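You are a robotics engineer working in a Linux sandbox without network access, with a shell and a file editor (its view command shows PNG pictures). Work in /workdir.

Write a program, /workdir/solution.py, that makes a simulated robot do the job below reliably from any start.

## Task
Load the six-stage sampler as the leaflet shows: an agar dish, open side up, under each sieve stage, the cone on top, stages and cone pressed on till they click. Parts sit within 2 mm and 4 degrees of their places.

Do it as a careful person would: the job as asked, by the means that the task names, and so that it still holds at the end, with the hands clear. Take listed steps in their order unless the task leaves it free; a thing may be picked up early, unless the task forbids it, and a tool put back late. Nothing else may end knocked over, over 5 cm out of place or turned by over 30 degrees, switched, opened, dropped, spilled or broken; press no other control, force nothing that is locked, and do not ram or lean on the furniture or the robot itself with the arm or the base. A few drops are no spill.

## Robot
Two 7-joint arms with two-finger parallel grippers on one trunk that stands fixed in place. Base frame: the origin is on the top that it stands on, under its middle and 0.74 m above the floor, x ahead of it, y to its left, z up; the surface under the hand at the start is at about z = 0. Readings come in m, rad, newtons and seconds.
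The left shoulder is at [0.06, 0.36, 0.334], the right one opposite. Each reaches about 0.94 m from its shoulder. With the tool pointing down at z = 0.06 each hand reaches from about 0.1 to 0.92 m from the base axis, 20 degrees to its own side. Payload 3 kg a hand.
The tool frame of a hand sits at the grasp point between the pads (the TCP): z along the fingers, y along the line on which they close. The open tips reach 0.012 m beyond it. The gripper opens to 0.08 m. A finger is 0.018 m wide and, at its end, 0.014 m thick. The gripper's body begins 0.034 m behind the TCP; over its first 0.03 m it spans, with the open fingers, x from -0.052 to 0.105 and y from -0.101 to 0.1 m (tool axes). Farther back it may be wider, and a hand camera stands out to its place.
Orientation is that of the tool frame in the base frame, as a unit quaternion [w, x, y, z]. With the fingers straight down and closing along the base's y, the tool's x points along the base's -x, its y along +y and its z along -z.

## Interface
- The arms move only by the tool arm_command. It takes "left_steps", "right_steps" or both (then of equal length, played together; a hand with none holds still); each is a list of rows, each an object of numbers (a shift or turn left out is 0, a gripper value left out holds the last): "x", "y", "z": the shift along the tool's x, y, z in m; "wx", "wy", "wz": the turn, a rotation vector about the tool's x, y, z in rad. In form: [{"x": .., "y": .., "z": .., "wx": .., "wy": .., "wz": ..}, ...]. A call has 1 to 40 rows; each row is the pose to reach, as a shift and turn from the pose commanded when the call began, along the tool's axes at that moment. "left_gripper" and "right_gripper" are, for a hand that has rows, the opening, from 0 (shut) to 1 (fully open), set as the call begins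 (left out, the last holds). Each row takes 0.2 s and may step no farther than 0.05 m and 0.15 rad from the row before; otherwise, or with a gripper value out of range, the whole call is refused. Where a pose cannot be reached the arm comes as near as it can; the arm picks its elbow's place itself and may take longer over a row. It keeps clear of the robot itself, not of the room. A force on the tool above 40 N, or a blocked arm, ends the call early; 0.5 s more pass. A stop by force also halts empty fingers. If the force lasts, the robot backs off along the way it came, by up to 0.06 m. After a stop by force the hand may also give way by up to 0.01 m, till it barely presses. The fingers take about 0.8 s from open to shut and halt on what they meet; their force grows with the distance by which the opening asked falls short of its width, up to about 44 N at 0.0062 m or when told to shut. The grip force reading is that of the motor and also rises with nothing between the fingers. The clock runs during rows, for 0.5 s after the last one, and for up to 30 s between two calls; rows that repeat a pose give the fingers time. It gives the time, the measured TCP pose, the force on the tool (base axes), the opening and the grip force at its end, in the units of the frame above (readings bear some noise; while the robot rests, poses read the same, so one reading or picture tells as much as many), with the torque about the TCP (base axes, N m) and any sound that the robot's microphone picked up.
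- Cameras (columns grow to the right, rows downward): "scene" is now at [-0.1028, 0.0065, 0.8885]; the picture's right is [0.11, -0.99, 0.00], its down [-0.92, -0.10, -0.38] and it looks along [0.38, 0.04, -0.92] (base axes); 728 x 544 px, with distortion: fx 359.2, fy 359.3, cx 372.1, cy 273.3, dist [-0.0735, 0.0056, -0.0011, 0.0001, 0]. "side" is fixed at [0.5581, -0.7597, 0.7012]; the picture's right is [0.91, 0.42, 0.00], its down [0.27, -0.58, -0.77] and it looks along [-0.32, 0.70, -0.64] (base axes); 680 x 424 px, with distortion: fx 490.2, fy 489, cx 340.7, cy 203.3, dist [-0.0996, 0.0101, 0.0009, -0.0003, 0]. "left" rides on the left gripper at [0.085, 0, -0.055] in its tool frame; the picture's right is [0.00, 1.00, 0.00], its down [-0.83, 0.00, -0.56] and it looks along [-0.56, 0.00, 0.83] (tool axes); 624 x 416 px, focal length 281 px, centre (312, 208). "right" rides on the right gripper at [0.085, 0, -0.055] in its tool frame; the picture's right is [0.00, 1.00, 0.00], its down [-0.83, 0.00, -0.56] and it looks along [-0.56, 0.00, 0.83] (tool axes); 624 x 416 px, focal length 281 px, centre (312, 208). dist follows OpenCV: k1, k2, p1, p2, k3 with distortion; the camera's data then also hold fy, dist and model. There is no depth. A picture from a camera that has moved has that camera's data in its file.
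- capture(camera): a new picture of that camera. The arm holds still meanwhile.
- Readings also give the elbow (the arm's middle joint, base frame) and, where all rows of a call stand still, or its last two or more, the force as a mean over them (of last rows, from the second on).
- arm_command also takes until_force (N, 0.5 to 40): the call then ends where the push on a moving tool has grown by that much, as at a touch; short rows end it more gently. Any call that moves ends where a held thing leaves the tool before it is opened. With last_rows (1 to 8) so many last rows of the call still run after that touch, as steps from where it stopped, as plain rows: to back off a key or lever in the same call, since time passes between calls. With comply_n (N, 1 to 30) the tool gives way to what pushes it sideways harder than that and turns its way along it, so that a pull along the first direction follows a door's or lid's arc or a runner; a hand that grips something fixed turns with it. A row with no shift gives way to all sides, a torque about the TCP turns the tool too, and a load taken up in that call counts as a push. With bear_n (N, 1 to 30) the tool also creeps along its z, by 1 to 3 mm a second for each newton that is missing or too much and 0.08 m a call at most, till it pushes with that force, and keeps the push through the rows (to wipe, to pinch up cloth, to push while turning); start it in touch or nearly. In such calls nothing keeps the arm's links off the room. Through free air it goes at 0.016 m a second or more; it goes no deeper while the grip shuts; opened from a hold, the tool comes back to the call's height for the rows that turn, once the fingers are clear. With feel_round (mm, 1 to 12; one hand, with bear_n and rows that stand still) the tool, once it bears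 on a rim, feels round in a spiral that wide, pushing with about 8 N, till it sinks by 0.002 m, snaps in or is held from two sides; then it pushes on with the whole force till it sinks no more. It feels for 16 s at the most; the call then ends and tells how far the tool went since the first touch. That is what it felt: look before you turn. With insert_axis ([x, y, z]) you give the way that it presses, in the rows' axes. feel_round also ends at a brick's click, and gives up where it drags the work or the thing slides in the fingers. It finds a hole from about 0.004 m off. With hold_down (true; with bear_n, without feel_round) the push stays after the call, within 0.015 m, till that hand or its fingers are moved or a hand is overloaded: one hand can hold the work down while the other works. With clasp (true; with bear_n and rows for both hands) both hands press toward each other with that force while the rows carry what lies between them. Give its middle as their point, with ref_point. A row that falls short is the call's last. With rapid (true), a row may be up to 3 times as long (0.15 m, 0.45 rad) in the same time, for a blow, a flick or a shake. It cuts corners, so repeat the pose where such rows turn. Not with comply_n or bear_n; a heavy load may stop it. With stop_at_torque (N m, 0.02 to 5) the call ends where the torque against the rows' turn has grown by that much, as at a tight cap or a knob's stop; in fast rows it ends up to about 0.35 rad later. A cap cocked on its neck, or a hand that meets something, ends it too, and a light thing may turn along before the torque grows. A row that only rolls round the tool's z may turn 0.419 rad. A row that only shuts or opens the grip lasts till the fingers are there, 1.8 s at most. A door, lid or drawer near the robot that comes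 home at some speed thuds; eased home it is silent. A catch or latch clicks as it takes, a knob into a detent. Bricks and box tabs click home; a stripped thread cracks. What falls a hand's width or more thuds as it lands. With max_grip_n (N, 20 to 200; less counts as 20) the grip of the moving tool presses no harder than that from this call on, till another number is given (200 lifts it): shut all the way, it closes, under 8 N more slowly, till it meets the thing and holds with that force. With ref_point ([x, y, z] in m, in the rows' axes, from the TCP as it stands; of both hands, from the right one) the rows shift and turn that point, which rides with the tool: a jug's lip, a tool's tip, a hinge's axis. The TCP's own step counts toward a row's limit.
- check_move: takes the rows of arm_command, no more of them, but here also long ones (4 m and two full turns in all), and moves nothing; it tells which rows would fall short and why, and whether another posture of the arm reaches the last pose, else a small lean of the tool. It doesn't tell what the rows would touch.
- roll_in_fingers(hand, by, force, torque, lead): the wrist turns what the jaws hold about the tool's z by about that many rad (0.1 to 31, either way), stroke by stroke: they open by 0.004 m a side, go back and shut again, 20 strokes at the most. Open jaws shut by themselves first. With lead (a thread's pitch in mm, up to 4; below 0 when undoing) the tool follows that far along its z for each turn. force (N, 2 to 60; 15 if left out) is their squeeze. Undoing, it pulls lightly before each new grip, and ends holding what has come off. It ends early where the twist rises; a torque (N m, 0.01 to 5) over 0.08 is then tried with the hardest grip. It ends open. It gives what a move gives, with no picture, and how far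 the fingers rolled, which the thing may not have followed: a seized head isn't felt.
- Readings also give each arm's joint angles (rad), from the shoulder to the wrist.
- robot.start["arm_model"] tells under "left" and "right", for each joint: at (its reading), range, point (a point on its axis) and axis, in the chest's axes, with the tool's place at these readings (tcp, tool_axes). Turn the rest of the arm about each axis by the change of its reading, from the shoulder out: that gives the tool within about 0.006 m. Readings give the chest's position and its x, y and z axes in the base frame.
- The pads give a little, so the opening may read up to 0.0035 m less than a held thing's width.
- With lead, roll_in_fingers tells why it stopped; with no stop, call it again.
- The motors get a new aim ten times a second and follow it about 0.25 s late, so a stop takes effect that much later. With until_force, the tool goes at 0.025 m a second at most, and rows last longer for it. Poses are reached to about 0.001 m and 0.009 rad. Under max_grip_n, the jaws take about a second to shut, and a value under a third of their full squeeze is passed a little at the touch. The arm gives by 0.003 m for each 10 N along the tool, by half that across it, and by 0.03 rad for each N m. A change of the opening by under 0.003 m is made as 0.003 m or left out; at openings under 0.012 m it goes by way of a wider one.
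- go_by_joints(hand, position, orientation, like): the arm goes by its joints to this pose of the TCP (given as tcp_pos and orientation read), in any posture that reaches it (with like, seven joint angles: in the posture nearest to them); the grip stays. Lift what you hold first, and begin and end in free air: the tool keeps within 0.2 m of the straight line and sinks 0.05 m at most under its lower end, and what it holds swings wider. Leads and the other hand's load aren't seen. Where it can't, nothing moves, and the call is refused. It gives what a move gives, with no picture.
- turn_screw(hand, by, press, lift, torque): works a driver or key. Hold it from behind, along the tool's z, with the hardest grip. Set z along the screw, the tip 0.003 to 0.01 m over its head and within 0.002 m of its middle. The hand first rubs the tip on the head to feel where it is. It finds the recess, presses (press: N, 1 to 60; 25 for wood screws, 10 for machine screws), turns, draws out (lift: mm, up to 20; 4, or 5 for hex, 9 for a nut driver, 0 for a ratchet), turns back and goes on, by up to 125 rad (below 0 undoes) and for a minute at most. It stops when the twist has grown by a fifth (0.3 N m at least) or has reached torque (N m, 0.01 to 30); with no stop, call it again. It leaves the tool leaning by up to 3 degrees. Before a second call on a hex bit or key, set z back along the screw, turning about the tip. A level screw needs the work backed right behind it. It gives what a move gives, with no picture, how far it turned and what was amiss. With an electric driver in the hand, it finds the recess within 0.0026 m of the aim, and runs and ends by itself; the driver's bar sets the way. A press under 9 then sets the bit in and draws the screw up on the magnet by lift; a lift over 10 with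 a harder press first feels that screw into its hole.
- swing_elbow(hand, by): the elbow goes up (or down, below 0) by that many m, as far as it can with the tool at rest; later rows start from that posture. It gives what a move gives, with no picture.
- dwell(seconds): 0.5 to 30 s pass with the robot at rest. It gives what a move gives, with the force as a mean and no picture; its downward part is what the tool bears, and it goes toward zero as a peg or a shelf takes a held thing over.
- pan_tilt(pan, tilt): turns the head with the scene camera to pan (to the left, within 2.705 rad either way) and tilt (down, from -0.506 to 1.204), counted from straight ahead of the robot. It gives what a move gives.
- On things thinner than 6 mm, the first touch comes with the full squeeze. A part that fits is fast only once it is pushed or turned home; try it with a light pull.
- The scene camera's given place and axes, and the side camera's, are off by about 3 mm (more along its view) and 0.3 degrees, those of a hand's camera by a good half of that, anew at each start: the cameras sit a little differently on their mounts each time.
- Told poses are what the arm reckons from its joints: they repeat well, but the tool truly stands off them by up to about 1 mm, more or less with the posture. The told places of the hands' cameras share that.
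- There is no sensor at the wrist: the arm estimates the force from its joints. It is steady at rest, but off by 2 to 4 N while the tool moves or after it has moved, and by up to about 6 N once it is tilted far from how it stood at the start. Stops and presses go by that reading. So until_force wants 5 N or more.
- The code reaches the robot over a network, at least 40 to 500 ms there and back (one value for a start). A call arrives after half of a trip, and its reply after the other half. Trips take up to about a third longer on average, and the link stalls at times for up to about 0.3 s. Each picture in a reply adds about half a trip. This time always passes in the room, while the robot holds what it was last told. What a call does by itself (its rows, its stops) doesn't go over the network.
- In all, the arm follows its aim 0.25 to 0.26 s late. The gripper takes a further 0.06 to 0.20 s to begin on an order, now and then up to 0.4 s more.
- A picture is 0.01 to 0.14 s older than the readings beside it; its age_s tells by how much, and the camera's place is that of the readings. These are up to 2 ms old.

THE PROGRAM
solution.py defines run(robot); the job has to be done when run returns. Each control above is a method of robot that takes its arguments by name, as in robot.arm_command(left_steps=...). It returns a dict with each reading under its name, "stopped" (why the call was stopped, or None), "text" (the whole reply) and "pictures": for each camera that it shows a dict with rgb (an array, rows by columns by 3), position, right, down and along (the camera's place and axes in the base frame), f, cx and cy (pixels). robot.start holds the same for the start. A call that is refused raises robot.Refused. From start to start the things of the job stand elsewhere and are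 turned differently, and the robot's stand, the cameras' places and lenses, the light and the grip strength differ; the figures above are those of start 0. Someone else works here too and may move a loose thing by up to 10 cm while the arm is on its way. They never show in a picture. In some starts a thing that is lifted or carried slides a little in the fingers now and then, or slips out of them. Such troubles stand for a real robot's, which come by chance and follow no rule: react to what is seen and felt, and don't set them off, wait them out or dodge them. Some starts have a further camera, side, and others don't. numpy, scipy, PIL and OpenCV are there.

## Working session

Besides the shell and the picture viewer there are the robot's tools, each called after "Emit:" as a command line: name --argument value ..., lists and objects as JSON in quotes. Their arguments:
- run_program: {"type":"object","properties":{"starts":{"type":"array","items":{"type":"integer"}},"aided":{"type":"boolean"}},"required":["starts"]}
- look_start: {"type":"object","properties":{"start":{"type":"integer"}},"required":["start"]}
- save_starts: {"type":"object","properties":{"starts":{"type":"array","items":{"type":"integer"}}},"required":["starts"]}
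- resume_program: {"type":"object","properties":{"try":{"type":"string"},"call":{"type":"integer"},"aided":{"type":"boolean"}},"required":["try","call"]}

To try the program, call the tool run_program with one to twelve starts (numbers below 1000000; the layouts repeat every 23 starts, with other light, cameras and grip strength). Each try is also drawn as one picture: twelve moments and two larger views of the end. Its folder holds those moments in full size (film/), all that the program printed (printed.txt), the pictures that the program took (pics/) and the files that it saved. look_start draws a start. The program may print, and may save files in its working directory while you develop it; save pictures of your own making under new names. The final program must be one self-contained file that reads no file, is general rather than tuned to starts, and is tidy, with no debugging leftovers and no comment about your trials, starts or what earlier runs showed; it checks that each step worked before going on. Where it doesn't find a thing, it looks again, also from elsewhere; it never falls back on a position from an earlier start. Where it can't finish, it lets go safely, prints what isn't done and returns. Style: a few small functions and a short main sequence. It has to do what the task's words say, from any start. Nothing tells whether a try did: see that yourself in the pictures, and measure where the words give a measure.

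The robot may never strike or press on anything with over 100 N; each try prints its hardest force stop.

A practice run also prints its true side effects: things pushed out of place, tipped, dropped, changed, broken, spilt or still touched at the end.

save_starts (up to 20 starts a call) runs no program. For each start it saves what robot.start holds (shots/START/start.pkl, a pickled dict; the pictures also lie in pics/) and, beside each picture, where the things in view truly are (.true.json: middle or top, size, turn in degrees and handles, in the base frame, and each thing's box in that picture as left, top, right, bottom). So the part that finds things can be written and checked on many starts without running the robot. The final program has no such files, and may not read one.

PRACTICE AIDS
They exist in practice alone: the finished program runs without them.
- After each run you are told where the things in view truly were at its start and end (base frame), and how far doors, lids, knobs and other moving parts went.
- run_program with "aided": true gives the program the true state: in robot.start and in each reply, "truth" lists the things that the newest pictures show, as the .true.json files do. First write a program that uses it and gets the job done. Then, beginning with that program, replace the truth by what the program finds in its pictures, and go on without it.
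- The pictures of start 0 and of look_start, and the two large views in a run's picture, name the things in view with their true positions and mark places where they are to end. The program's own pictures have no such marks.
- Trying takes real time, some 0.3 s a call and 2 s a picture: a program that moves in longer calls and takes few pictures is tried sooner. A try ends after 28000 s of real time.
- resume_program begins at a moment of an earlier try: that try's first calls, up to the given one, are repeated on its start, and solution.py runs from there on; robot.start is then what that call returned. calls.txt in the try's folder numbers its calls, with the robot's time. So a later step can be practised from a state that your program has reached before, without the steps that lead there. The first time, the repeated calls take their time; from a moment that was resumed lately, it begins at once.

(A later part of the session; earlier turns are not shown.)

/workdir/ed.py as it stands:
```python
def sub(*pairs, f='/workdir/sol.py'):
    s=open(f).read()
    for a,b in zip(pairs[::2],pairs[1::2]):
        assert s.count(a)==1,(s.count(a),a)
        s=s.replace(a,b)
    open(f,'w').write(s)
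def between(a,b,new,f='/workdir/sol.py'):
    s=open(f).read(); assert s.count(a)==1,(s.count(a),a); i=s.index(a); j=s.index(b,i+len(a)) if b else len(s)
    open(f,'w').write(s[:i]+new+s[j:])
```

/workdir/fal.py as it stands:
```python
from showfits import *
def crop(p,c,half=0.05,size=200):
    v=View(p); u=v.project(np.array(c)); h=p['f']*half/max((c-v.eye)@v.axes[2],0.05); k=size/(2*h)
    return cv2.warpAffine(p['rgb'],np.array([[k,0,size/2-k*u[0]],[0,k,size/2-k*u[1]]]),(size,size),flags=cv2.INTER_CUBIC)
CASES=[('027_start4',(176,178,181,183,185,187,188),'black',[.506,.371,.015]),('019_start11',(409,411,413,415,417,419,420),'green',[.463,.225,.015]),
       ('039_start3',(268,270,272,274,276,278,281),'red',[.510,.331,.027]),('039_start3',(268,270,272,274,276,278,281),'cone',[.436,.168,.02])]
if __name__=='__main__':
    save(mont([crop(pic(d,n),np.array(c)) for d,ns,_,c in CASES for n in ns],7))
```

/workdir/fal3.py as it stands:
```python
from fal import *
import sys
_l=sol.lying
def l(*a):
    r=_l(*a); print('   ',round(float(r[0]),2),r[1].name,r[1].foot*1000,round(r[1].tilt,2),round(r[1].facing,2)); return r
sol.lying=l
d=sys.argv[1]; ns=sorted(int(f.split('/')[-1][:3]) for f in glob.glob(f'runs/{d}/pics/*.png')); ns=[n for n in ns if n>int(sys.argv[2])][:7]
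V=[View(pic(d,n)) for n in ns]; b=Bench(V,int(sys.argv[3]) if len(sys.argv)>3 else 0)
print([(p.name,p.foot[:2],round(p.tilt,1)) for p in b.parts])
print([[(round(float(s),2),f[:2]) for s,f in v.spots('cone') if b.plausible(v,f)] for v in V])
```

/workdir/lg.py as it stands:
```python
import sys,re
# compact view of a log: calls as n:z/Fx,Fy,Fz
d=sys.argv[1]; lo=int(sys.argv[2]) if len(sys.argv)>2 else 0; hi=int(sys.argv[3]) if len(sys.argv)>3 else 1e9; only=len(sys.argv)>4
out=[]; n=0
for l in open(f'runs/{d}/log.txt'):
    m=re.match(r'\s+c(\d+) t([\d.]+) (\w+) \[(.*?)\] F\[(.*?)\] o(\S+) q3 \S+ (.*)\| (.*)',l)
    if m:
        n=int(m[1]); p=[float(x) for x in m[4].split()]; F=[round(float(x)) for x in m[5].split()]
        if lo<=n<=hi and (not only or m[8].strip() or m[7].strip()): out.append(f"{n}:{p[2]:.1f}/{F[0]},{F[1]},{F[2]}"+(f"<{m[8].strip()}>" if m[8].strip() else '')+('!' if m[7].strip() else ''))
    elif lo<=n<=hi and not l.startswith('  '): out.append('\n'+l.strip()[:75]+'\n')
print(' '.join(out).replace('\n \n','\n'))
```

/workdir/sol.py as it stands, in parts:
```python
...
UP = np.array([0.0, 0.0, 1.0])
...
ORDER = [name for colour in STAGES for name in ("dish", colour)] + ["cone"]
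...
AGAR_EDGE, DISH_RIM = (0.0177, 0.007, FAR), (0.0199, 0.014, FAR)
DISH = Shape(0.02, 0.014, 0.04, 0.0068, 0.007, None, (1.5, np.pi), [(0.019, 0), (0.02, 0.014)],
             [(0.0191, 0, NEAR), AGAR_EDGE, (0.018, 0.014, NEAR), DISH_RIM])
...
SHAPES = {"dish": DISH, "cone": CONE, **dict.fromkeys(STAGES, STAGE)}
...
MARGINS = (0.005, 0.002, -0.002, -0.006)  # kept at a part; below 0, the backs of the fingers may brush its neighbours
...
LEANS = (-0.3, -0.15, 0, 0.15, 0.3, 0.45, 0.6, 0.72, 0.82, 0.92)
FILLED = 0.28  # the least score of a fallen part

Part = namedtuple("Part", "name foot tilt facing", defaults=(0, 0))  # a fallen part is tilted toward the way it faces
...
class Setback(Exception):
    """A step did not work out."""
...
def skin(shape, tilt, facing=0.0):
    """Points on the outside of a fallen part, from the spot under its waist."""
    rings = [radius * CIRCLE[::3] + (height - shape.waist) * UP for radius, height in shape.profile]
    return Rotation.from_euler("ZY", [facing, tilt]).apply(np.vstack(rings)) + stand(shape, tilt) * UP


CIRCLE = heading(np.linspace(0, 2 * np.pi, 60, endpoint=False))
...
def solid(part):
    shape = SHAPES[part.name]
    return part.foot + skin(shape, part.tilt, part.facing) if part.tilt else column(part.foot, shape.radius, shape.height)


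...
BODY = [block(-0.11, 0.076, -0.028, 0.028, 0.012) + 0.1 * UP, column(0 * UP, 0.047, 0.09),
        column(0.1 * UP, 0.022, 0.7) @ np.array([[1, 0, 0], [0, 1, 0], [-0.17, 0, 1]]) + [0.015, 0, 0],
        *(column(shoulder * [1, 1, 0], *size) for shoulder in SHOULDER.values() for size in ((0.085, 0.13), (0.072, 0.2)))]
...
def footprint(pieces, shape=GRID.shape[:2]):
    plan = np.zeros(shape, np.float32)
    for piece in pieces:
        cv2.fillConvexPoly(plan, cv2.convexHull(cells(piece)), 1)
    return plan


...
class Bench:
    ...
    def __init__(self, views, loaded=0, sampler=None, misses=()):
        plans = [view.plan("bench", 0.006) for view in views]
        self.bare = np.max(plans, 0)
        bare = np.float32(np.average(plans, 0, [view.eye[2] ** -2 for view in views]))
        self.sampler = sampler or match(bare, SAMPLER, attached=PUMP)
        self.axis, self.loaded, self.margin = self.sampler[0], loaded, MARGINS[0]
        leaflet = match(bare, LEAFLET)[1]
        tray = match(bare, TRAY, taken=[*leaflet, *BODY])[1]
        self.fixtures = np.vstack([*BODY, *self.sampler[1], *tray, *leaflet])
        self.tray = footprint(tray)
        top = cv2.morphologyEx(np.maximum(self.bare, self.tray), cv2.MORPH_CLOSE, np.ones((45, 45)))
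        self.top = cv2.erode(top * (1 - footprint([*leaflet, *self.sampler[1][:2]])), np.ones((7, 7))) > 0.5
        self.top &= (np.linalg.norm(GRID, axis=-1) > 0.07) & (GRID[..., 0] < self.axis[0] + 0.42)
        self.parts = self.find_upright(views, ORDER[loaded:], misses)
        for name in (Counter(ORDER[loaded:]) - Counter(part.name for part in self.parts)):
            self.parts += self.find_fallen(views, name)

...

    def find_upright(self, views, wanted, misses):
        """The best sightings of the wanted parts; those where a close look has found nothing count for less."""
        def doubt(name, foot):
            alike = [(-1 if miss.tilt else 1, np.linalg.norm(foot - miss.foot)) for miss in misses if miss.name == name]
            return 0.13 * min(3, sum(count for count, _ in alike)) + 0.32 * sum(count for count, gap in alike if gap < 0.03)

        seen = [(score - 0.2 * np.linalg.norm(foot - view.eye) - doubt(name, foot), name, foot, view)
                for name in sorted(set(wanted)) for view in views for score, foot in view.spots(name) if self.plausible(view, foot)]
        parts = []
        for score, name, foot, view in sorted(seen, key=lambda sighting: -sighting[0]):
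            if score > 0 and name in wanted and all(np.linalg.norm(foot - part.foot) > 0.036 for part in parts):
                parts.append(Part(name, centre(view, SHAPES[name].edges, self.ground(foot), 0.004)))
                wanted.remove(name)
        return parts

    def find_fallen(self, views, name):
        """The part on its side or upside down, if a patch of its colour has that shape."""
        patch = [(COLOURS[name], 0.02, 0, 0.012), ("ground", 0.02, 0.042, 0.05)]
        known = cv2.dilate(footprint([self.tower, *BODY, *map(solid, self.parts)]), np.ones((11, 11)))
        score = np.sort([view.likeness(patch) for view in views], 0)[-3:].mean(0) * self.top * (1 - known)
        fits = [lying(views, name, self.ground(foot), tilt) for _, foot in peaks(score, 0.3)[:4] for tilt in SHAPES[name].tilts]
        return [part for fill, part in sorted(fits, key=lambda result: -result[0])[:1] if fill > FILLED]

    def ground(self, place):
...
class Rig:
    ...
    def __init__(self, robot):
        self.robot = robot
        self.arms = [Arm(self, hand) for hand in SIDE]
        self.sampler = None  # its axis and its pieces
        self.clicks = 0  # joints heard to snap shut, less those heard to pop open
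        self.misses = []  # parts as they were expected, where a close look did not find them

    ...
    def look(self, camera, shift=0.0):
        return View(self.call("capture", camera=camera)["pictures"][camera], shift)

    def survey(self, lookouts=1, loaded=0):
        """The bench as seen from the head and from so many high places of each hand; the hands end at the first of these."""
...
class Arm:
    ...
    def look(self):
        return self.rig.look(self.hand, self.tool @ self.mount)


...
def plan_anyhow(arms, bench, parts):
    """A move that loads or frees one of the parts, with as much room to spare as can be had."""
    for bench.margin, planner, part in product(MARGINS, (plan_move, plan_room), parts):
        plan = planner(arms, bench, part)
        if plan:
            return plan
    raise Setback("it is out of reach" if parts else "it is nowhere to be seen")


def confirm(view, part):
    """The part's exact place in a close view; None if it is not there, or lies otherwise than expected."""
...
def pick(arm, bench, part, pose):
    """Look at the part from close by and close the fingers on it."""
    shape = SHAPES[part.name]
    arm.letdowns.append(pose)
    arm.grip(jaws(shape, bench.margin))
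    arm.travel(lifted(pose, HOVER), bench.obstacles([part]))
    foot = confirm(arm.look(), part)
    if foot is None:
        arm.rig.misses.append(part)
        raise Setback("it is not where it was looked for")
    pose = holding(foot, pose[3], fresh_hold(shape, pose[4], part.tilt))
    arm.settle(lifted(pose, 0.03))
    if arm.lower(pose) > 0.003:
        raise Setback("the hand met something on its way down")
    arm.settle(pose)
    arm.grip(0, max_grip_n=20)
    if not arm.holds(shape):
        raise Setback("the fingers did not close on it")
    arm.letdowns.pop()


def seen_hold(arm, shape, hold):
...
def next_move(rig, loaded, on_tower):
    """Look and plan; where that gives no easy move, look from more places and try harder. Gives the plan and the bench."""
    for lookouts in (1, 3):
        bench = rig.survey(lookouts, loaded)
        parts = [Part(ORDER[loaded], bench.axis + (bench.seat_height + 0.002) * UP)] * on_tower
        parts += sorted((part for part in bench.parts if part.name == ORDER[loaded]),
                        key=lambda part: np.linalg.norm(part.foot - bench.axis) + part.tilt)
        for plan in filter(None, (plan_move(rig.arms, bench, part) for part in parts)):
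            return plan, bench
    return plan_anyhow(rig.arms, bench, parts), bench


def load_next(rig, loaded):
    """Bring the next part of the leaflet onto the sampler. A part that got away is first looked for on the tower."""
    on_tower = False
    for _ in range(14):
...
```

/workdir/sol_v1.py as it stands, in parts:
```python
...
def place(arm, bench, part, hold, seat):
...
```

```bash
cd /workdir && python - <<'E'
from ed import *
between('        def doubt(name, foot):','        seen = [','''        def doubt(name, foot):
            return 0.13 * min(3, self.missed(Part(name, foot), np.inf)) + 0.32 * self.missed(Part(name, foot))

''')
sub('FILLED = 0.28','FILLED = 0.42',
'self.parts = self.find_upright(views, ORDER[loaded:], misses)','self.parts = self.find_upright(views, ORDER[loaded:])',
'self.axis, self.loaded, self.margin = self.sampler[0], loaded, MARGINS[0]','self.axis, self.loaded, self.misses, self.margin = self.sampler[0], loaded, misses, MARGINS[0]',
'''    def find_upright(self, views, wanted, misses):
        """The best sightings of the wanted parts; those where a close look has found nothing count for less."""
''','''    def missed(self, part, within=0.03):
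        """How often a hand has come in vain for such a part near that place."""
        return sum(miss.name == part.name and miss.tilt == part.tilt and np.linalg.norm(miss.foot - part.foot) < within
                   for miss in self.misses)

    def find_upright(self, views, wanted):
        """The best sightings of the wanted parts; after a miss, such sightings count for less."""
''',
'''        known = cv2.dilate(footprint([self.tower, *BODY, *map(solid, self.parts)]), np.ones((11, 11)))
''','''        others = [solid(part) for part in self.parts if SHAPES[part.name].radius >= SHAPES[name].radius]
        known = cv2.dilate(footprint([self.tower, *BODY, *others]), np.ones((11, 11)))
''',
'''        return [part for fill, part in sorted(fits, key=lambda result: -result[0])[:1] if fill > FILLED]
''','''        return [part for fill, part in sorted(fits, key=lambda result: -result[0]) if fill - 0.08 * self.missed(part) > FILLED][:1]
''',
'''    """Points on the outside of a fallen part, from the spot under its waist."""
    rings = [radius * CIRCLE[::3] + (height - shape.waist) * UP for radius, height in shape.profile]
''','''    """Points on the outside of a fallen part, from the spot under its waist; of a dish, only on the agar."""
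    rings = [radius * CIRCLE[::3] + (height - shape.waist) * UP for radius, height in shape.profile[:2 if shape is DISH else None]]
''','[(0.019, 0), (0.02, 0.014)]','[(0.019, 0), (0.0195, 0.007), (0.02, 0.014)]',
'  # parts as they were expected, where a close look did not find them','  # parts as they were expected, where a hand came for them in vain',
'''    foot = confirm(arm.look(), part)
    if foot is None:
        arm.rig.misses.append(part)
''','''    arm.rig.misses.append(part)
    foot = confirm(arm.look(), part)
    if foot is None:
''','''    arm.letdowns.pop()
''','''    arm.letdowns.pop()
    arm.rig.misses.pop()
''','''    """Look at the part from close by and close the fingers on it."""''','''    """Look at the part from close by and close the fingers on it. The try is on record as a failure till it has worked."""''',
'''    for lookouts in (1, 3):
        bench = rig.survey(lookouts, loaded)''','''    for lookouts in (1, 3, 3):
        bench = rig.survey(lookouts, loaded)''',
'''            return plan, bench
    return plan_anyhow(rig.arms, bench, parts), bench
''','''            return plan, bench
        if lookouts > 1:
            if parts:
                return plan_anyhow(rig.arms, bench, parts), bench
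            rig.misses.clear()
    raise Setback("it is nowhere to be seen")
''','"it is out of reach" if parts else "it is nowhere to be seen"','"it is out of reach"')
E
python fal3.py 041_start0 280 | tail -22 | cut -c1-600;  cat sol.py dbg.py > solution.py
```

```text
    0.52 blue [431.56 508.82   0.  ] 1.57 1.38
    0.6 blue [431.98 510.92   0.  ] 3.14 2.62
    0.54 yellow [357.49 470.86   0.  ] 1.57 -1.11
    0.6 yellow [357.14 471.49   0.  ] 3.14 2.0
    0.22 yellow [ 297.85 -579.91    0.  ] 1.57 1.3
    0.21 yellow [ 303.68 -583.19    0.  ] 3.14 -2.77
    0.23 yellow [ 421.31 -580.04    0.  ] 1.57 1.94
    0.21 yellow [ 421.99 -585.83    0.  ] 3.14 9.22
    0.26 yellow [340.22 -64.3    0.  ] 1.57 0.4
    0.21 yellow [357.81 -59.38   0.  ] 3.14 2.88
[('dish', array([ 0.28, -0.09]), 0), ('dish', array([ 0.35, -0.07]), 0), ('dish', array([ 0.44, -0.23]), 0), ('dish', array([ 0.42, -0.13]), 0), ('dish', array([ 0.3 , -0.58]), 0), ('dish', array([ 0.41, -0.58]), 0), ('purple', array([0.19, 0.4 ]), 0), ('red', array([0.36, 0.17]), 0), ('green', array([0.19, 0.15]), 0), ('cone', array([0.33, 0.08]), 0), ('black', array([0.38, 0.31]), 0), ('blue', array([0.43, 0.51]), 3.1), ('yellow', array([0.36, 0.47]), 3.1)]
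[[], [(0.65, array([0.34, 0.08])), (0.54, array([ 0.25, -0.14]))], [(0.7, array([0.34, 0.08]))], [(0.7, array([0.33, 0.08]))], [(0.79, array([0.33, 0.09])), (0.48, array([ 0.25, -0.27])), (0.46, array([ 0.24, -0.14])), (0.41, array([0.38, 0.31])), (0.39, array([ 0.24, -0.16])), (0.39, array([ 0.25, -0.24]))], [(0.74, array([0.33, 0.09])), (0.44, array([ 0.23, -0.2 ]))], [(0.77, array([0.34, 0.09]))]]
```

Emit:
run_program --starts '[53,54,55,56,58,59,60,62]' --aided true

```text
start 53: the program ran to its end; ended at 720 s after 543 calls; force stops 0; side effects: none; picture: runs/044_start53/film.png
truly, at the start (base frame, m): small agar dish middle [0.142, -0.128, 0.007], turned 158.0 degrees; small agar dish middle [0.248, -0.058, 0.007], turned -27.0 degrees; small agar dish middle [0.153, -0.217, 0.007], turned 155.0 degrees; small agar dish middle [0.304, -0.149, 0.011], turned 81.0 degrees; small agar dish middle [0.316, -0.253, 0.011], turned -10.0 degrees; small agar dish middle [0.416, -0.285, 0.011], turned -89.0 degrees; sieve stage middle [0.483, 0.506, 0.015], turned -157.0 degrees; sieve stage middle [0.457, 0.414, 0.015], turned 94.0 degrees; sieve stage middle [0.376, 0.188, 0.015], turned -108.0 degrees; sieve stage middle [0.543, 0.395, 0.015], turned 41.0 degrees; sieve stage middle [0.467, 0.222, 0.015], turned -109.0 degrees; sieve stage middle [0.532, 0.302, 0.015], turned -169.0 degrees; inlet cone middle [0.442, 0.078, 0.026], turned -134.0 degrees; leaflet middle [0.7, 0.207, 0.133], turned -100.0 degrees
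truly, at the end (base frame, m): small agar dish middle [0.315, 0.064, 0.089], turned -171.0 degrees; small agar dish middle [0.315, 0.064, 0.041], turned 33.0 degrees; small agar dish middle [0.315, 0.064, 0.137], turned -165.0 degrees; small agar dish middle [0.315, 0.063, 0.065], turned 151.0 degrees; small agar dish middle [0.316, 0.064, 0.113], turned 10.0 degrees; small agar dish middle [0.316, 0.064, 0.161], turned 8.0 degrees; sieve stage middle [0.315, 0.064, 0.049], turned 127.0 degrees; sieve stage middle [0.315, 0.064, 0.073], turned 36.0 degrees; sieve stage middle [0.315, 0.064, 0.097], turned -59.0 degrees; sieve stage middle [0.315, 0.064, 0.121], turned -38.0 degrees; sieve stage middle [0.315, 0.064, 0.145], turned -166.0 degrees; sieve stage middle [0.315, 0.064, 0.169], turned 149.0 degrees; inlet cone middle [0.315, 0.064, 0.204], turned 137.0 degrees
Another try with the dish part: it is not where it was looked for.
The sampler is loaded; 7 of its 7 joints have clicked.
END [] 13 [1. 1.]

start 54: the program ran to its end; ended at 819 s after 578 calls; force stops 0; side effects: none; picture: runs/044_start54/film.png
truly, at the start (base frame, m): small agar dish middle [0.286, -0.17, 0.011], turned 144.0 degrees; small agar dish middle [0.246, -0.019, 0.007], turned -2.0 degrees; small agar dish middle [0.41, -0.048, 0.007], turned -38.0 degrees; small agar dish middle [0.498, 0.045, 0.007], turned -3.0 degrees; small agar dish middle [0.33, -0.404, 0.007], turned 173.0 degrees; small agar dish middle [0.479, -0.186, 0.007], turned -119.0 degrees; sieve stage middle [0.259, 0.353, 0.015], turned -8.0 degrees; sieve stage middle [0.516, 0.27, 0.015], turned -139.0 degrees; sieve stage middle [0.355, 0.389, 0.015], turned -105.0 degrees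; sieve stage middle [0.328, 0.257, 0.015], turned 119.0 degrees; sieve stage middle [0.491, 0.115, 0.015], turned -96.0 degrees; sieve stage middle [0.394, 0.132, 0.015], turned 15.0 degrees; inlet cone middle [0.465, 0.367, 0.026], turned 24.0 degrees; leaflet middle [0.664, 0.119, 0.133], turned -99.0 degrees; dish tray middle [0.337, -0.209, 0.005], turned -96.0 degrees
truly, at the end (base frame, m): small agar dish middle [0.294, 0.051, 0.113], turned 100.0 degrees; small agar dish middle [0.293, 0.051, 0.041], turned 60.0 degrees; small agar dish middle [0.293, 0.052, 0.065], turned -54.0 degrees; small agar dish middle [0.293, 0.052, 0.089], turned -72.0 degrees; small agar dish middle [0.292, 0.052, 0.161], turned -108.0 degrees; small agar dish middle [0.292, 0.052, 0.137], turned -30.0 degrees; sieve stage middle [0.293, 0.052, 0.049], turned 47.0 degrees; sieve stage middle [0.293, 0.052, 0.073], turned -172.0 degrees; sieve stage middle [0.293, 0.052, 0.097], turned -179.0 degrees; sieve stage middle [0.292, 0.052, 0.121], turned 88.0 degrees; sieve stage middle [0.292, 0.052, 0.145], turned -119.0 degrees; sieve stage middle [0.292, 0.052, 0.169], turned 56.0 degrees; inlet cone middle [0.292, 0.052, 0.204], turned -31.0 degrees; dish tray middle [0.337, -0.209, 0.005], turned -96.0 degrees
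Another try with the blue part: the left arm did not arrive (stopped in row 4 (left hand): the held thing left the tool; the commanded pose is now the
Another try with the blue part: it is not where it was looked for.
The sampler is loaded; 7 of its 7 joints have clicked.
END [] 13 [2. 1.]

start 55: the program ran to its end; ended at 734 s after 547 calls; force stops 0; side effects: none; picture: runs/044_start55/film.png
truly, at the start (base frame, m): small agar dish middle [0.271, -0.417, 0.007], turned -174.0 degrees; small agar dish middle [0.478, 0.092, 0.007], turned -148.0 degrees; small agar dish middle [0.467, -0.062, 0.007], turned -164.0 degrees; small agar dish middle [0.189, -0.169, 0.007], turned 139.0 degrees; small agar dish middle [0.293, -0.212, 0.011], turned -18.0 degrees; small agar dish middle [0.149, -0.27, 0.007], turned 164.0 degrees; sieve stage middle [0.428, 0.314, 0.015], turned 172.0 degrees; sieve stage middle [0.327, 0.346, 0.015], turned 67.0 degrees; sieve stage middle [0.506, 0.414, 0.015], turned -88.0 degrees; sieve stage middle [0.215, 0.308, 0.015], turned -175.0 degrees; sieve stage middle [0.397, 0.233, 0.015], turned -86.0 degrees; sieve stage middle [0.367, 0.094, 0.015], turned 128.0 degrees; inlet cone middle [0.166, 0.206, 0.026], turned 93.0 degrees; leaflet middle [0.632, 0.143, 0.133], turned -90.0 degrees; dish tray middle [0.333, -0.203, 0.005], turned -91.0 degrees
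truly, at the end (base frame, m): small agar dish middle [0.268, 0.054, 0.161], turned -97.0 degrees; small agar dish middle [0.269, 0.053, 0.041], turned -171.0 degrees; small agar dish middle [0.27, 0.053, 0.065], turned -71.0 degrees; small agar dish middle [0.269, 0.053, 0.089], turned 117.0 degrees; small agar dish middle [0.268, 0.053, 0.113], turned 40.0 degrees; small agar dish middle [0.269, 0.054, 0.137], turned -179.0 degrees; sieve stage middle [0.269, 0.053, 0.049], turned 103.0 degrees; sieve stage middle [0.269, 0.053, 0.073], turned 14.0 degrees; sieve stage middle [0.268, 0.054, 0.097], turned -141.0 degrees; sieve stage middle [0.268, 0.054, 0.121], turned 130.0 degrees; sieve stage middle [0.268, 0.054, 0.145], turned -121.0 degrees; sieve stage middle [0.268, 0.054, 0.169], turned -162.0 degrees; inlet cone middle [0.268, 0.054, 0.204], turned 168.0 degrees; dish tray middle [0.333, -0.203, 0.005], turned -91.0 degrees
The sampler is loaded; 7 of its 7 joints have clicked.
END [] 13 [2. 1.]

start 56: the program ran to its end; ended at 827 s after 627 calls; force stops 0; side effects: none; picture: runs/044_start56/film.png
truly, at the start (base frame, m): small agar dish middle [0.257, -0.121, 0.011], turned 12.0 degrees; small agar dish middle [0.439, 0.177, 0.007], turned 25.0 degrees; small agar dish middle [0.361, -0.345, 0.007], turned 3.0 degrees; small agar dish middle [0.243, -0.201, 0.011], turned -45.0 degrees; small agar dish middle [0.44, -0.18, 0.007], turned -31.0 degrees; small agar dish middle [0.458, -0.096, 0.007], turned 81.0 degrees; sieve stage middle [0.39, 0.307, 0.015], turned -172.0 degrees; sieve stage middle [0.174, 0.234, 0.015], turned -52.0 degrees; sieve stage middle [0.44, 0.566, 0.015], turned -173.0 degrees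; sieve stage middle [0.1, 0.553, 0.015], turned -121.0 degrees; sieve stage middle [0.451, 0.427, 0.015], turned -159.0 degrees; sieve stage middle [0.319, 0.417, 0.015], turned -88.0 degrees; inlet cone middle [0.355, 0.075, 0.026], turned -148.0 degrees; leaflet middle [0.603, 0.324, 0.133], turned -92.0 degrees; dish tray middle [0.312, -0.131, 0.005], turned -91.0 degrees
truly, at the end (base frame, m): small agar dish middle [0.245, 0.125, 0.065], turned 82.0 degrees; small agar dish middle [0.245, 0.124, 0.041], turned -1.0 degrees; small agar dish middle [0.245, 0.125, 0.161], turned 69.0 degrees; small agar dish middle [0.245, 0.126, 0.113], turned 18.0 degrees; small agar dish middle [0.246, 0.125, 0.137], turned 83.0 degrees; small agar dish middle [0.245, 0.126, 0.089], turned 168.0 degrees; sieve stage middle [0.245, 0.125, 0.049], turned 137.0 degrees; sieve stage middle [0.245, 0.125, 0.073], turned 24.0 degrees; sieve stage middle [0.245, 0.125, 0.097], turned 108.0 degrees; sieve stage middle [0.245, 0.125, 0.121], turned 110.0 degrees; sieve stage middle [0.245, 0.125, 0.145], turned 140.0 degrees; sieve stage middle [0.245, 0.125, 0.169], turned -151.0 degrees; inlet cone middle [0.245, 0.125, 0.204], turned 174.0 degrees; leaflet middle [0.603, 0.324, 0.133], turned -92.0 degrees
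The sampler is loaded; 7 of its 7 joints have clicked.
END [] 13 [1. 2.]

start 58: the program ran to its end; ended at 941 s after 763 calls; force stops 12, the hardest at 51 N; side effects: none; picture: runs/044_start58/film.png
truly, at the start (base frame, m): small agar dish middle [0.495, -0.326, 0.007], turned -169.0 degrees; small agar dish middle [0.422, -0.043, 0.007], turned 136.0 degrees; small agar dish middle [0.246, -0.159, 0.007], turned -91.0 degrees; small agar dish middle [0.235, -0.097, 0.007], turned -84.0 degrees; small agar dish middle [0.517, -0.2, 0.007], turned -35.0 degrees; small agar dish middle [0.301, -0.464, 0.007], turned 171.0 degrees; sieve stage middle [0.269, 0.459, 0.015], turned -51.0 degrees; sieve stage middle [0.355, 0.161, 0.015], turned -31.0 degrees; sieve stage middle [0.404, 0.406, 0.015], turned 153.0 degrees; sieve stage middle [0.487, 0.292, 0.015], turned -8.0 degrees; sieve stage middle [0.183, 0.266, 0.015], turned -177.0 degrees; sieve stage middle [0.421, 0.045, 0.015], turned 115.0 degrees; inlet cone middle [0.44, 0.127, 0.026], turned -88.0 degrees; leaflet middle [0.672, 0.133, 0.133], turned -89.0 degrees; dish tray middle [0.367, -0.248, 0.005], turned -91.0 degrees
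truly, at the end (base frame, m): small agar dish middle [0.302, 0.007, 0.137], turned -44.0 degrees; small agar dish middle [0.301, 0.007, 0.065], turned -180.0 degrees; small agar dish middle [0.3, 0.007, 0.089], turned -146.0 degrees; small agar dish middle [0.301, 0.008, 0.041], turned -53.0 degrees; small agar dish middle [0.301, 0.007, 0.113], turned 88.0 degrees; small agar dish middle [0.301, 0.007, 0.161], turned -108.0 degrees; sieve stage middle [0.301, 0.008, 0.049], turned -123.0 degrees; sieve stage middle [0.301, 0.008, 0.073], turned 9.0 degrees; sieve stage middle [0.301, 0.008, 0.097], turned 92.0 degrees; sieve stage middle [0.301, 0.008, 0.121], turned -53.0 degrees; sieve stage middle [0.301, 0.008, 0.145], turned 168.0 degrees; sieve stage middle [0.301, 0.008, 0.169], turned -163.0 degrees; inlet cone middle [0.301, 0.008, 0.204], turned -113.0 degrees; dish tray middle [0.367, -0.248, 0.005], turned -91.0 degrees
plan_room for dish: None
The sampler is loaded; 7 of its 7 joints have clicked.
END [] 13 [2. 1.]

start 59: the program ran to its end; ended at 766 s after 558 calls; force stops 0; side effects: none; picture: runs/044_start59/film.png
truly, at the start (base frame, m): small agar dish middle [0.149, 0.03, 0.007], turned -168.0 degrees; small agar dish middle [0.476, -0.139, 0.007], turned 141.0 degrees; small agar dish middle [0.339, -0.31, 0.007], turned -73.0 degrees; small agar dish middle [0.239, 0.031, 0.007], turned -154.0 degrees; small agar dish middle [0.325, -0.081, 0.011], turned 56.0 degrees; small agar dish middle [0.154, -0.17, 0.007], turned 70.0 degrees; sieve stage middle [0.481, 0.287, 0.015], turned -10.0 degrees; sieve stage middle [0.49, 0.468, 0.015], turned 161.0 degrees; sieve stage middle [0.201, 0.279, 0.015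], turned -61.0 degrees; sieve stage middle [0.275, 0.362, 0.015], turned -167.0 degrees; sieve stage middle [0.152, 0.526, 0.015], turned -125.0 degrees; sieve stage middle [0.222, 0.178, 0.015], turned -70.0 degrees; inlet cone middle [0.535, -0.07, 0.026], turned -13.0 degrees; leaflet middle [0.676, 0.37, 0.133], turned -91.0 degrees; dish tray middle [0.356, -0.079, 0.005], turned -97.0 degrees
truly, at the end (base frame, m): small agar dish middle [0.316, 0.181, 0.065], turned -172.0 degrees; small agar dish middle [0.317, 0.182, 0.113], turned -82.0 degrees; small agar dish middle [0.316, 0.181, 0.161], turned -18.0 degrees; small agar dish middle [0.316, 0.181, 0.041], turned -170.0 degrees; small agar dish middle [0.316, 0.182, 0.089], turned 29.0 degrees; small agar dish middle [0.316, 0.182, 0.137], turned 115.0 degrees; sieve stage middle [0.316, 0.182, 0.049], turned -35.0 degrees; sieve stage middle [0.316, 0.182, 0.073], turned 113.0 degrees; sieve stage middle [0.316, 0.182, 0.097], turned -117.0 degrees; sieve stage middle [0.316, 0.182, 0.121], turned 157.0 degrees; sieve stage middle [0.316, 0.182, 0.145], turned 138.0 degrees; sieve stage middle [0.316, 0.182, 0.169], turned -9.0 degrees; inlet cone middle [0.316, 0.182, 0.205], turned -83.0 degrees
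seen_hold SLID [-0.7   2.19 -2.2 ]
The sampler is loaded; 7 of its 7 joints have clicked.
END [('c', 1, 0)] 13 [1. 1.]

start 60: the program ran to its end; ended at 851 s after 632 calls; force stops 0; side effects: none; picture: runs/044_start60/film.png
truly, at the start (base frame, m): small agar dish middle [0.329, -0.265, 0.007], turned 67.0 degrees; small agar dish middle [0.411, -0.283, 0.007], turned -37.0 degrees; small agar dish middle [0.149, 0.053, 0.007], turned 16.0 degrees; small agar dish middle [0.373, 0.085, 0.007], turned -36.0 degrees; small agar dish middle [0.488, -0.053, 0.007], turned -122.0 degrees; small agar dish middle [0.111, -0.198, 0.007], turned 131.0 degrees; sieve stage middle [0.417, 0.372, 0.015], turned 46.0 degrees; sieve stage middle [0.324, 0.405, 0.015], turned -146.0 degrees; sieve stage middle [0.406, 0.583, 0.015], turned 43.0 degrees; sieve stage middle [0.439, 0.456, 0.015], turned -178.0 degrees; sieve stage middle [0.172, 0.298, 0.015], turned 88.0 degrees; sieve stage middle [0.232, 0.573, 0.015], turned 77.0 degrees; inlet cone middle [0.463, 0.267, 0.026], turned -47.0 degrees; leaflet middle [0.634, 0.359, 0.133], turned -91.0 degrees
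truly, at the end (base frame, m): small agar dish middle [0.28, 0.165, 0.137], turned 37.0 degrees; small agar dish middle [0.28, 0.165, 0.161], turned -5.0 degrees; small agar dish middle [0.281, 0.165, 0.065], turned 1.0 degrees; small agar dish middle [0.28, 0.164, 0.041], turned -1.0 degrees; small agar dish middle [0.281, 0.165, 0.089], turned -47.0 degrees; small agar dish middle [0.281, 0.165, 0.113], turned 125.0 degrees; sieve stage middle [0.28, 0.165, 0.049], turned 63.0 degrees; sieve stage middle [0.28, 0.165, 0.073], turned 163.0 degrees; sieve stage middle [0.28, 0.165, 0.097], turned -31.0 degrees; sieve stage middle [0.28, 0.165, 0.121], turned 124.0 degrees; sieve stage middle [0.28, 0.165, 0.145], turned 61.0 degrees; sieve stage middle [0.28, 0.165, 0.169], turned -15.0 degrees; inlet cone middle [0.28, 0.165, 0.205], turned -75.0 degrees; leaflet middle [0.634, 0.359, 0.133], turned -91.0 degrees
plan_room for yellow: yellow
Another try with the yellow part: the left arm has no clear way.
The sampler is loaded; 7 of its 7 joints have clicked.
END [('c', 1, 0)] 13 [1. 1.]

start 62: the program ran to its end; ended at 882 s after 704 calls; force stops 0; side effects: none; picture: runs/044_start62/film.png
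truly, at the start (base frame, m): small agar dish middle [0.136, -0.058, 0.007], turned 30.0 degrees; small agar dish middle [0.188, 0.148, 0.007], turned 10.0 degrees; small agar dish middle [0.347, 0.132, 0.007], turned -46.0 degrees; small agar dish middle [0.449, -0.141, 0.007], turned 107.0 degrees; small agar dish middle [0.569, 0.097, 0.007], turned 149.0 degrees; small agar dish middle [0.172, 0.06, 0.007], turned -16.0 degrees; sieve stage middle [0.443, 0.564, 0.015], turned 122.0 degrees; sieve stage middle [0.171, 0.259, 0.015], turned 70.0 degrees; sieve stage middle [0.343, 0.514, 0.015], turned 136.0 degrees; sieve stage middle [0.309, 0.332, 0.015], turned 26.0 degrees; sieve stage middle [0.456, 0.349, 0.015], turned -71.0 degrees; inlet cone middle [0.439, 0.242, 0.026], turned -172.0 degrees; leaflet middle [0.641, 0.397, 0.133], turned -92.0 degrees; dish tray middle [0.333, -0.053, 0.005], turned -96.0 degrees
truly, at the end (base frame, m): small agar dish middle [0.291, 0.208, 0.137], turned 77.0 degrees; small agar dish middle [0.291, 0.208, 0.065], turned 2.0 degrees; small agar dish middle [0.291, 0.209, 0.041], turned -15.0 degrees; small agar dish middle [0.291, 0.208, 0.162], turned -113.0 degrees; small agar dish middle [0.291, 0.207, 0.113], turned 175.0 degrees; small agar dish middle [0.291, 0.208, 0.089], turned -24.0 degrees; sieve stage middle [0.291, 0.208, 0.049], turned 61.0 degrees; sieve stage middle [0.291, 0.208, 0.073], turned 36.0 degrees; sieve stage middle [0.291, 0.208, 0.097], turned 133.0 degrees; sieve stage middle [0.291, 0.208, 0.121], turned 75.0 degrees; sieve stage middle [0.291, 0.208, 0.146], turned -26.0 degrees; sieve stage middle [0.291, 0.208, 0.17], turned -137.0 degrees; inlet cone middle [0.291, 0.208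, 0.205], turned 172.0 degrees; leaflet middle [0.641, 0.397, 0.133], turned -92.0 degrees
Another try with the purple part: the hand met something on its way down.
Another try with the purple part: the right arm did not arrive (out of reach).
Another try with the purple part: the hand met something on its way down.
Another try with the purple part: the hand met something on its way down.
The sampler is loaded; 7 of its 7 joints have clicked.
END [('d', 1, 0), ('t', 1, 0), ('t', 1, 0), ('c', 1, 0)] 13 [0. 2.]
```

```bash
cd /workdir; for s in 53 54 55 56 58 59 60 62; do echo -n "$s: "; grep -E '^  c.*\| *[a-z]' runs/044_start$s/log.txt | sed -E 's/^ *c([0-9]+).*\| (.*)/\1:\2/; s/snap/S/g; s/pop/p/g; s/, //g' | tr '\n' ' '; echo; done; grep -A9 -E 'plan_move purple.*to \[.* 58' runs/044_start62/log.txt | grep -v '  j' | cut -c1-190 | sed 's/  */ /g' | head -44; grep -B12 -A6 'no clear' runs/044_start60/log.txt | cut -c1-150 | uniq -w 40 | sed 's/  */ /g'
```

```text
53: 150:S 151:p 159:S 223:S 224:p 225:S 285:S 352:S 420:S 491:Sp 492:S 493:p 494:S 533:Sp 534:S 
54: 137:S 208:S 310:Sp 312:S 383:S 457:S 529:S 530:pppp 531:SSSS 569:S 
55: 147:S 218:S 281:Sp 282:S 283:ppp 284:SSS 350:S 420:S 485:S 486:ppp 487:SSS 538:S 
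56: 141:S 210:S 282:S 351:S 431:pp 432:Sp 433:SSS 434:ppppp 435:SSSS 442:S 443:ppp 444:SS 453:S 454:p 463:S 464:p 474:S 475:p 487:S 488:p 556:S 559:S 560:p 570:S 615:Sp 618:S 
58: 155:S 228:S 299:S 300:p 301:S 369:S 370:p 537:S 690:S 711:pp 712:SSS 754:S 
59: 138:S 221:S 288:S 359:S 427:S 499:p 500:Sp 501:SS 549:S 
60: 185:S 254:S 322:S 323:p 324:S 384:Sp 385:S 508:S 578:S 623:S 
62: 170:S 379:S 447:S 516:S 580:S 649:S 695:S 
plan_move purple [170.97 253.08 0. ] right twist -1.35 lean 0.45 to [291.26 207.5 58. ]
 fit confirm pic217 d[-0.52 5.61 0. ] turn 0.0 sc 1.39 true-fit [0.55 0.32 0. ] tilt 0
Another try with the purple part: the hand met something on its way down.
 check right hand would fall short: row 25, 26 (row 25: the arm would meet the other arm; short by 0.01 m and 0.035 rad; no clear posture
 check right hand would fall short: row 25, 26 (row 25: the arm would meet the other arm; short by 0.01 m and 0.017 rad; no clear posture
plan_move purple [170.52 252.21 0. ] right twist 0.60 lean -0.15 to [291.26 207.5 58. ]
 fit confirm pic239 d[-0.35 6.38 0. ] turn 0.0 sc 1.47 true-fit [0.83 0.4 0. ] tilt 0
Another try with the purple part: the right arm did not arrive (out of reach).
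 check right hand would fall short: row 25, 26 (row 25: the arm would meet the other arm; short by 0.01 m and 0.035 rad; no clear posture
 check right hand would fall short: row 28 (row 28: the arm would meet the robot's body; short by 0.022 m and 4.503 rad; another posture 
 check right hand would fall short: row 28 (row 28: the arm would meet the robot's body; short by 0.022 m and 4.503 rad; another posture 
plan_move purple [173.07 253.7 0. ] right twist 0.90 lean -0.15 to [291.26 207.5 58. ]
 fit confirm pic282 d[-2.6 4.95 0. ] turn 0.0 sc 1.45 true-fit [0.52 0.35 0. ] tilt 0
Another try with the purple part: the hand met something on its way down.
 check right hand would fall short: row 28, 29 (row 28: the arm would meet the robot's body; short by 0.022 m and 4.503 rad; no clear pos
 check right hand would fall short: row 28, 29 (row 28: the arm would meet the robot's body; short by 0.022 m and 4.503 rad; no clear pos
 check right hand would fall short: row 25, 26 (row 25: the arm would meet the robot's body; short by 0.004 m and 0.0 rad; no clear postu
plan_move purple [170.41 252.38 0. ] right twist -1.65 lean 0.6 to [291.26 207.5 58. ]
 fit confirm pic304 d[0.1 6.33 0. ] turn 0.0 sc 1.38 true-fit [0.49 0.29 0. ] tilt 0
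Another try with the purple part: the hand met something on its way down.
 check right hand would fall short: row 28 (row 28: the arm would meet the robot's body; short by 0.022 m and 4.52 rad; another posture o
 check right hand would fall short: row 28 (row 28: the arm would meet the robot's body; short by 0.022 m and 4.52 rad; another posture o
plan_move purple [172.98 253.98 0. ] left twist 0.74 lean 0.72 to [291.58 207.55 58. ]
 fit confirm pic352 d[-1.71 4.54 0. ] turn 0.0 sc 1.28 true-fit [-0.27 0.48 0. ] tilt 0
 c360 t437.9 left [173.5 258.7 19.5] F[ 0. 1.6 -0.8] o0.0546 q3 0.374 | 
 fit seen_hold pic368 d[ 0.49 -0.32 -0.69] turn 2.1 sc 1.47 true-fit [-0.93 0.33 0.55] tilt 0
 fit seen_hold pic368 d[ 0.96 -0.63 -1. ] turn 3.5 sc 1.49 true-fit [-1.41 0.64 0.86] tilt 0
 c374 t458.5 left [293.1 205.9 138.8] F[ 0.4 -0.1 -2.2] o0.0003 q3 0.021 | 
 c378 t463.2 left [292.5 207.1 98.6] F[-0.5 -1. 7.7] o0.0003 q3 0.023 | 
 fit calibrate pic37 d[-0.07 -0.15 0. ] turn 0.0 sc 2.17 
 fit calibrate pic40 d[ 2.81 -4.45 0. ] turn 0.0 sc 2.10 
calibrate right mount [-0.04 -1.61 -2.59] axis [281.36 164.7 0. ]
 j44 t74.8 [-2.05 0.66 2.14 2.04 -0.39 2.09 0.27] 
 j45 t78.0 [-1.15 -0.43 0.78 2.07 0.03 1.93 -0.49] 
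 j46 t79.5 [-0.79 -0.33 0.5 2.07 -0.05 1.93 -0.36] 
 j47 t80.9 [-0.49 -0.29 0.25 2.07 -0.09 1.93 -0.28] 
 j48 t82.3 [-0.22 -0.28 0.01 2.07 -0.13 1.94 -0.22] 
 j50 t84.0 [ 0.14 -0.26 0.02 2.05 0.1 1.95 0.16] 
plan_move dish [ 328.44 -266.69 0. ] right twist 0.90 lean 0.3 to [281.36 164.7 178. ]
plan_move dish [ 407.94 -283.8 0. ] right twist 0.30 lean 0.15 to [281.36 164.7 178. ]
 check left hand would fall short: row 31, 32 (row 31: the arm would meet the other arm; short by 0.029 m and 0.035 rad; another posture 
plan_move dish [ 109.1 -197.76 0. ] right twist 0.00 lean 0.72 to [281.36 164.7 178. ]
plan_move dish [150.57 50.02 0. ] right twist 0.00 lean 0.3 to [281.36 164.7 178. ]
plan_move dish [371.98 84.92 0. ] right twist 0.60 lean 0.0 to [281.36 164.7 178. ]
 check right hand would fall short: row 27, 30, 31, 32, 33, 34, 35, 36, 37, 38 (row 27: the arm would meet the other arm; short by 0.011 
plan_move yellow [168.27 298.91 0. ] NONE
plan_room for yellow: yellow
 fit confirm pic73 d[ 2.92 -0.61 0. ] turn 0.0 sc 1.51 true-fit [ 0.81 -0.29 0. ] tilt 0
 c76 t118.3 left [173.7 297.3 20.3] F[ 0.6 0.9 -1.6] o0.0546 q3 0.283 | 
 c77 t119.8 left [173.2 296.8 80.3] F[-1. 0.2 -2.5] o0.0345 q3 0.372 row 2 (left hand): the held thing left the tool; the commanded pose is now | 
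!! seen_hold it left the fingers
plan_move dish [ 328.24 -266.95 0. ] right twist 0.90 lean 0.3 to [281.36 164.7 178. ]
plan_move dish [ 408.02 -283.79 0. ] right twist 0.30 lean 0.15 to [281.36 164.7 178. ]
 check left hand would fall short: row 31, 32 (row 31: the arm would meet the other arm; short by 0.027 m and 0.035 rad; another posture 
plan_move dish [ 109.14 -197.98 0. ] right twist 0.00 lean 0.72 to [281.36 164.7 178. ]
plan_move dish [150.56 50.1 0. ] right twist 0.00 lean 0.3 to [281.36 164.7 178. ]
plan_move dish [372.03 85.09 0. ] right twist 0.60 lean 0.0 to [281.36 164.7 178. ]
plan_move yellow [177.55 295.92 0. ] left twist 0.74 lean 0.82 to [280.31 165.65 154. ]
plan_move blue [404.74 581.52 0. ] left twist -0.00 lean 0.15 to [280.31 165.65 106. ]
plan_move red [230.63 573.35 0. ] left twist -0.00 lean 0.3 to [280.31 165.65 178. ]
--
 fit seen_hold pic309 d[ 0.21 -0.19 -0.46] turn 0.5 sc 1.60 true-fit [ 0.53 -0.61 0.67] tilt 0
 fit seen_hold pic309 d[ 0.28 -0.25 -0.51] turn 0.6 sc 1.60 true-fit [ 0.46 -0.55 0.73] tilt 0
 c311 t447.2 left [280.8 165.6 102.2] F[1.9 2.4 0.4] o0.0542 q3 0.014 row 5 (left hand): the force on the tool changed by as much as was asked; | 
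 c314 t452.2 left [280.2 165. 161.1] F[ 1.3 -1.4 0.1] o0.0 q3 0.024 | 
 c319 t458.2 left [274.8 170.5 122.3] F[-1.7 0.7 11. ] o0.0 q3 0.028 | 
 c320 t459.3 left [275.2 169.7 120.6] F[ 3.7 -0.9 7.1] o0.0 q3 0.03 | 
 c321 t460.4 left [275.4 169.5 120.2] F[ 1.3 1. 16.3] o0.0 q3 0.03 | 
 c322 t461.6 left [275.7 169.7 118.9] F[ 1. 2.7 19.9] o0.0 q3 0.03 | snap
 c323 t462.5 left [277.9 167.6 140.8] F[ 0.1 1.5 -0.3] o0.0 q3 0.03 | pop
 c324 t463.5 left [275.2 169.8 139.6] F[1.6 0.1 0.3] o0.0 q3 0.03 | snap
 j330 t471.3 [-0.21 -0.28 -0. 2.07 -0.13 1.94 -0.23] 
 check left hand would fall short: row 31, 32 (row 31: the arm would meet the other arm; short by 0.025 m and 0.035 rad; another posture 
plan_move dish [ 109.02 -197.47 0. ] right twist 0.00 lean 0.72 to [281.36 164.7 106. ]
 fit confirm pic341 d[ 2.52 -1.18 0. ] turn 0.0 sc 1.74 true-fit [-0.53 0.65 0. ] tilt 0
 c344 t489.9 right [ 112.3 -196.4 21.7] F[3.1 1.1 0.2] o0.0391 q3 0.452 | 
 j348 t496.7 [ 1.15 0.71 0.04 1.38 -0.02 1.78 0.01] 
 fit seen_hold pic349 d[-0.19 -0.45 1.31] turn 0.9 sc 1.65 true-fit [-0.05 1.07 -1.75] tilt 0
 fit seen_hold pic349 d[-0.25 -0.6 1.55] turn 1.8 sc 1.66 true-fit [ 0.01 1.23 -2. ] tilt 0
--
 c383 t550.9 left [275.2 169.9 144.1] F[ 1.4 1.8 14.5] o0.0 q3 0.016 | 
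 c384 t552.1 left [275.4 169.6 142.8] F[ 1.1 3.9 17.8] o0.0 q3 0.017 | snap, pop
 c385 t553.2 left [275.4 169.6 142.7] F[-1.4 4.5 25.9] o0.0 q3 0.016 | snap
 j393 t564.4 [-0.18 -0.27 -0.02 2.06 -0.13 1.94 -0.21] 
plan_move dish [ 328.92 -266.55 0. ] right twist 1.35 lean 0.3 to [281.36 164.7 130. ]
 fit confirm pic401 d[-0.23 0.63 0. ] turn 0.0 sc 1.78 true-fit [0.31 0.92 0. ] tilt 0
 c409 t586.5 right [ 327.8 -264.8 20.8] F[0.9 1.8 0.1] o0.0391 q3 0.0 | 
 j413 t594.5 [ 1.19 0.38 -0.02 1.83 0.01 1.24 -0.01] 
 fit seen_hold pic414 d[-0.63 -1.5 0.82] turn 0.6 sc 1.64 true-fit [-0.42 1.41 -1. ] tilt 0
 fit seen_hold pic414 d[-0.71 -1.67 1.04] turn 0.8 sc 1.64 true-fit [-0.35 1.58 -1.21] tilt 0
 j423 t608.8 [ 0.17 -0.25 0. 2.03 0.1 1.96 0.17] 
plan_move yellow [176.88 293.31 0. ] left twist 0.74 lean 0.82 to [280.31 165.65 130. ]
 check left hand would fall short: row 15 (row 15: the arm would meet the robot's body; short by 0.012 m and 0.017 rad; no clear posture 
Another try with the yellow part: the left arm has no clear way.
 check right hand would fall short: row 26, 27, 28, 29 (row 26: the arm would meet the robot's body; short by 0.01 m and 0.0 rad; another
plan_move yellow [177.21 293.53 0. ] left twist 0.30 lean 0.82 to [280.31 165.65 130. ]
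 fit confirm pic484 d[1.76 0.58 0. ] turn 0.0 sc 1.54 true-fit [ 0.03 -0.11 0. ] tilt 0
 c490 t651.0 left [181.4 293.6 19.4] F[0.6 1.1 0.7] o0.0542 q3 0.229 | 
 j495 t658.5 [ 0.61 -0.03 0.12 2.46 0. 1.53 -0.01] 
 fit seen_hold pic496 d[-0.53 0.46 0.56] turn 0.1 sc 1.55 true-fit [-0.13 0.09 0.01] tilt 0
```

```bash
cd /workdir && python lg.py 044_start58 148 157; python lg.py 044_start58 362 400;  python lg.py 044_start58 684 714; python lg.py 044_start56 135 142; python lg.py 044_start56 425 490 | cut -c1-1500; python lg.py 044_start56 550 620
```

```text
153:73.5/-1,0,10 154:73.4/0,0,16 155:72.3/-1,0,18<snap> 
plan_move dish [422.36 -44.7    0.  ] left twist -0.90 lean 0.72 to [300.65

363:184.6/0,-1,0 366:146.9/-2,-1,9 367:145.3/-2,0,12 368:143.9/2,-6,12 369:142.9/-1,-7,15<snap> 370:165.4/-2,-3,0<pop> 376:146.8/-2,0,8 377:146.2/-2,0,14 378:144.0/2,-4,13 379:143.6/0,-3,17 380:142.8/0,-4,19 381:142.7/-1,-1,25 382:142.6/-6,4,35 383:142.6/-2,-1,33 384:142.5/0,0,35 385:143.0/-1,-1,3! 394:146.3/0,2,10 395:145.6/-2,0,15 396:145.1/0,2,20 397:144.6/0,0,22 398:143.1/1,-2,24 399:142.7/4,-2,27 400:142.6/-1,2,36
684:233.7/-1,-2,0 688:193.2/-2,-1,8 689:193.0/-1,-2,12 690:192.1/-1,-1,15<snap> 691:192.0/-1,-2,19 692:191.9/-3,-2,26 693:191.8/-1,-3,31 694:191.7/-2,-2,36 695:191.7/-2,-2,36 696:191.7/-2,-2,36 697:192.2/-1,-2,4! 707:192.7/-3,-1,11 708:192.4/-1,-2,16 709:192.1/-2,-3,20 710:192.0/-4,0,28 711:191.8/-1,-5,30<pop, pop> 712:191.6/-2,-3,36<snap, snap, snap> 
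plan_move cone [438.62 125.14   0.  ] left twist -0.00 lean 0.15 to [300.65

139:73.5/-1,-2,11 140:73.3/0,0,17 141:72.4/-1,2,22<snap> 
plan_move dish [ 255.83 -121.57    4.  ] right twist -0.90 lean 0.15 to [24

429:171.5/0,4,13 430:170.7/0,1,14 431:169.4/3,-2,7<pop, pop> 432:167.4/0,-4,16<snap, pop> 433:167.2/1,1,23<snap, snap, snap> 434:188.2/0,0,0<pop, pop, pop, pop, pop> 435:186.7/0,1,1<snap, snap, snap, snap> 440:167.2/-2,2,14 441:167.0/-2,0,20 442:166.9/-3,2,26<snap> 443:187.6/0,0,1<pop, pop, pop> 444:186.5/-1,0,2<snap, snap> 449:167.4/-3,0,13 450:167.3/-5,2,18 451:167.1/-4,0,25 452:167.0/-2,3,31 453:167.0/-4,-1,36<snap> 454:181.8/0,0,2<pop> 459:167.0/-2,2,11 460:166.9/-1,3,16 461:166.8/0,6,22 462:167.1/-2,6,30 463:167.1/-4,4,36<snap> 464:183.6/-2,0,3<pop> 470:167.4/1,-1,12 471:167.2/-2,2,21 472:167.1/-3,-1,25 473:167.0/-2,1,31 474:167.1/-3,0,36<snap> 475:183.3/-2,-1,-1<pop> 482:167.7/2,0,7 483:167.4/1,-2,11 484:167.3/-1,0,17 485:167.1/0,5,26 486:167.0/-1,4,32 487:167.0/-4,0,36<snap> 488:183.3/-1,0,1<pop> 
plan_move dish [ 360.54 -343.81    0.  ] right twist 0.00 lean 0.3 to [245.

554:193.7/1,-1,9 555:193.2/0,0,15 556:192.4/0,0,21<snap> 557:192.4/-2,-1,26 558:192.3/-4,-2,32 559:192.3/-2,-2,37<snap> 560:206.8/-1,1,1<pop> 566:192.3/-1,4,16 567:192.2/-2,3,21 568:192.1/-4,2,27 569:192.1/-2,2,32 570:192.1/-2,4,38<snap> 
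plan_move cone [353.87  73.84   0.  ] right twist 0.90 lean 0.0 to [245.35 
 595:46.6/0,2,2 604:226.5/-1,3,1! 607:286.5/0,0,0 612:244.0/0,1,9 613:244.1/-1,0,13 614:244.0/0,-1,18 615:242.9/-1,-3,22<snap, pop> 616:242.8/-1,-2,26 617:242.8/0,-3,31 618:242.8/0,-1,36<snap> 
The sampler is loaded; 7 of its 7 joints have clicked.
END [] 13 [1. 2.]
```

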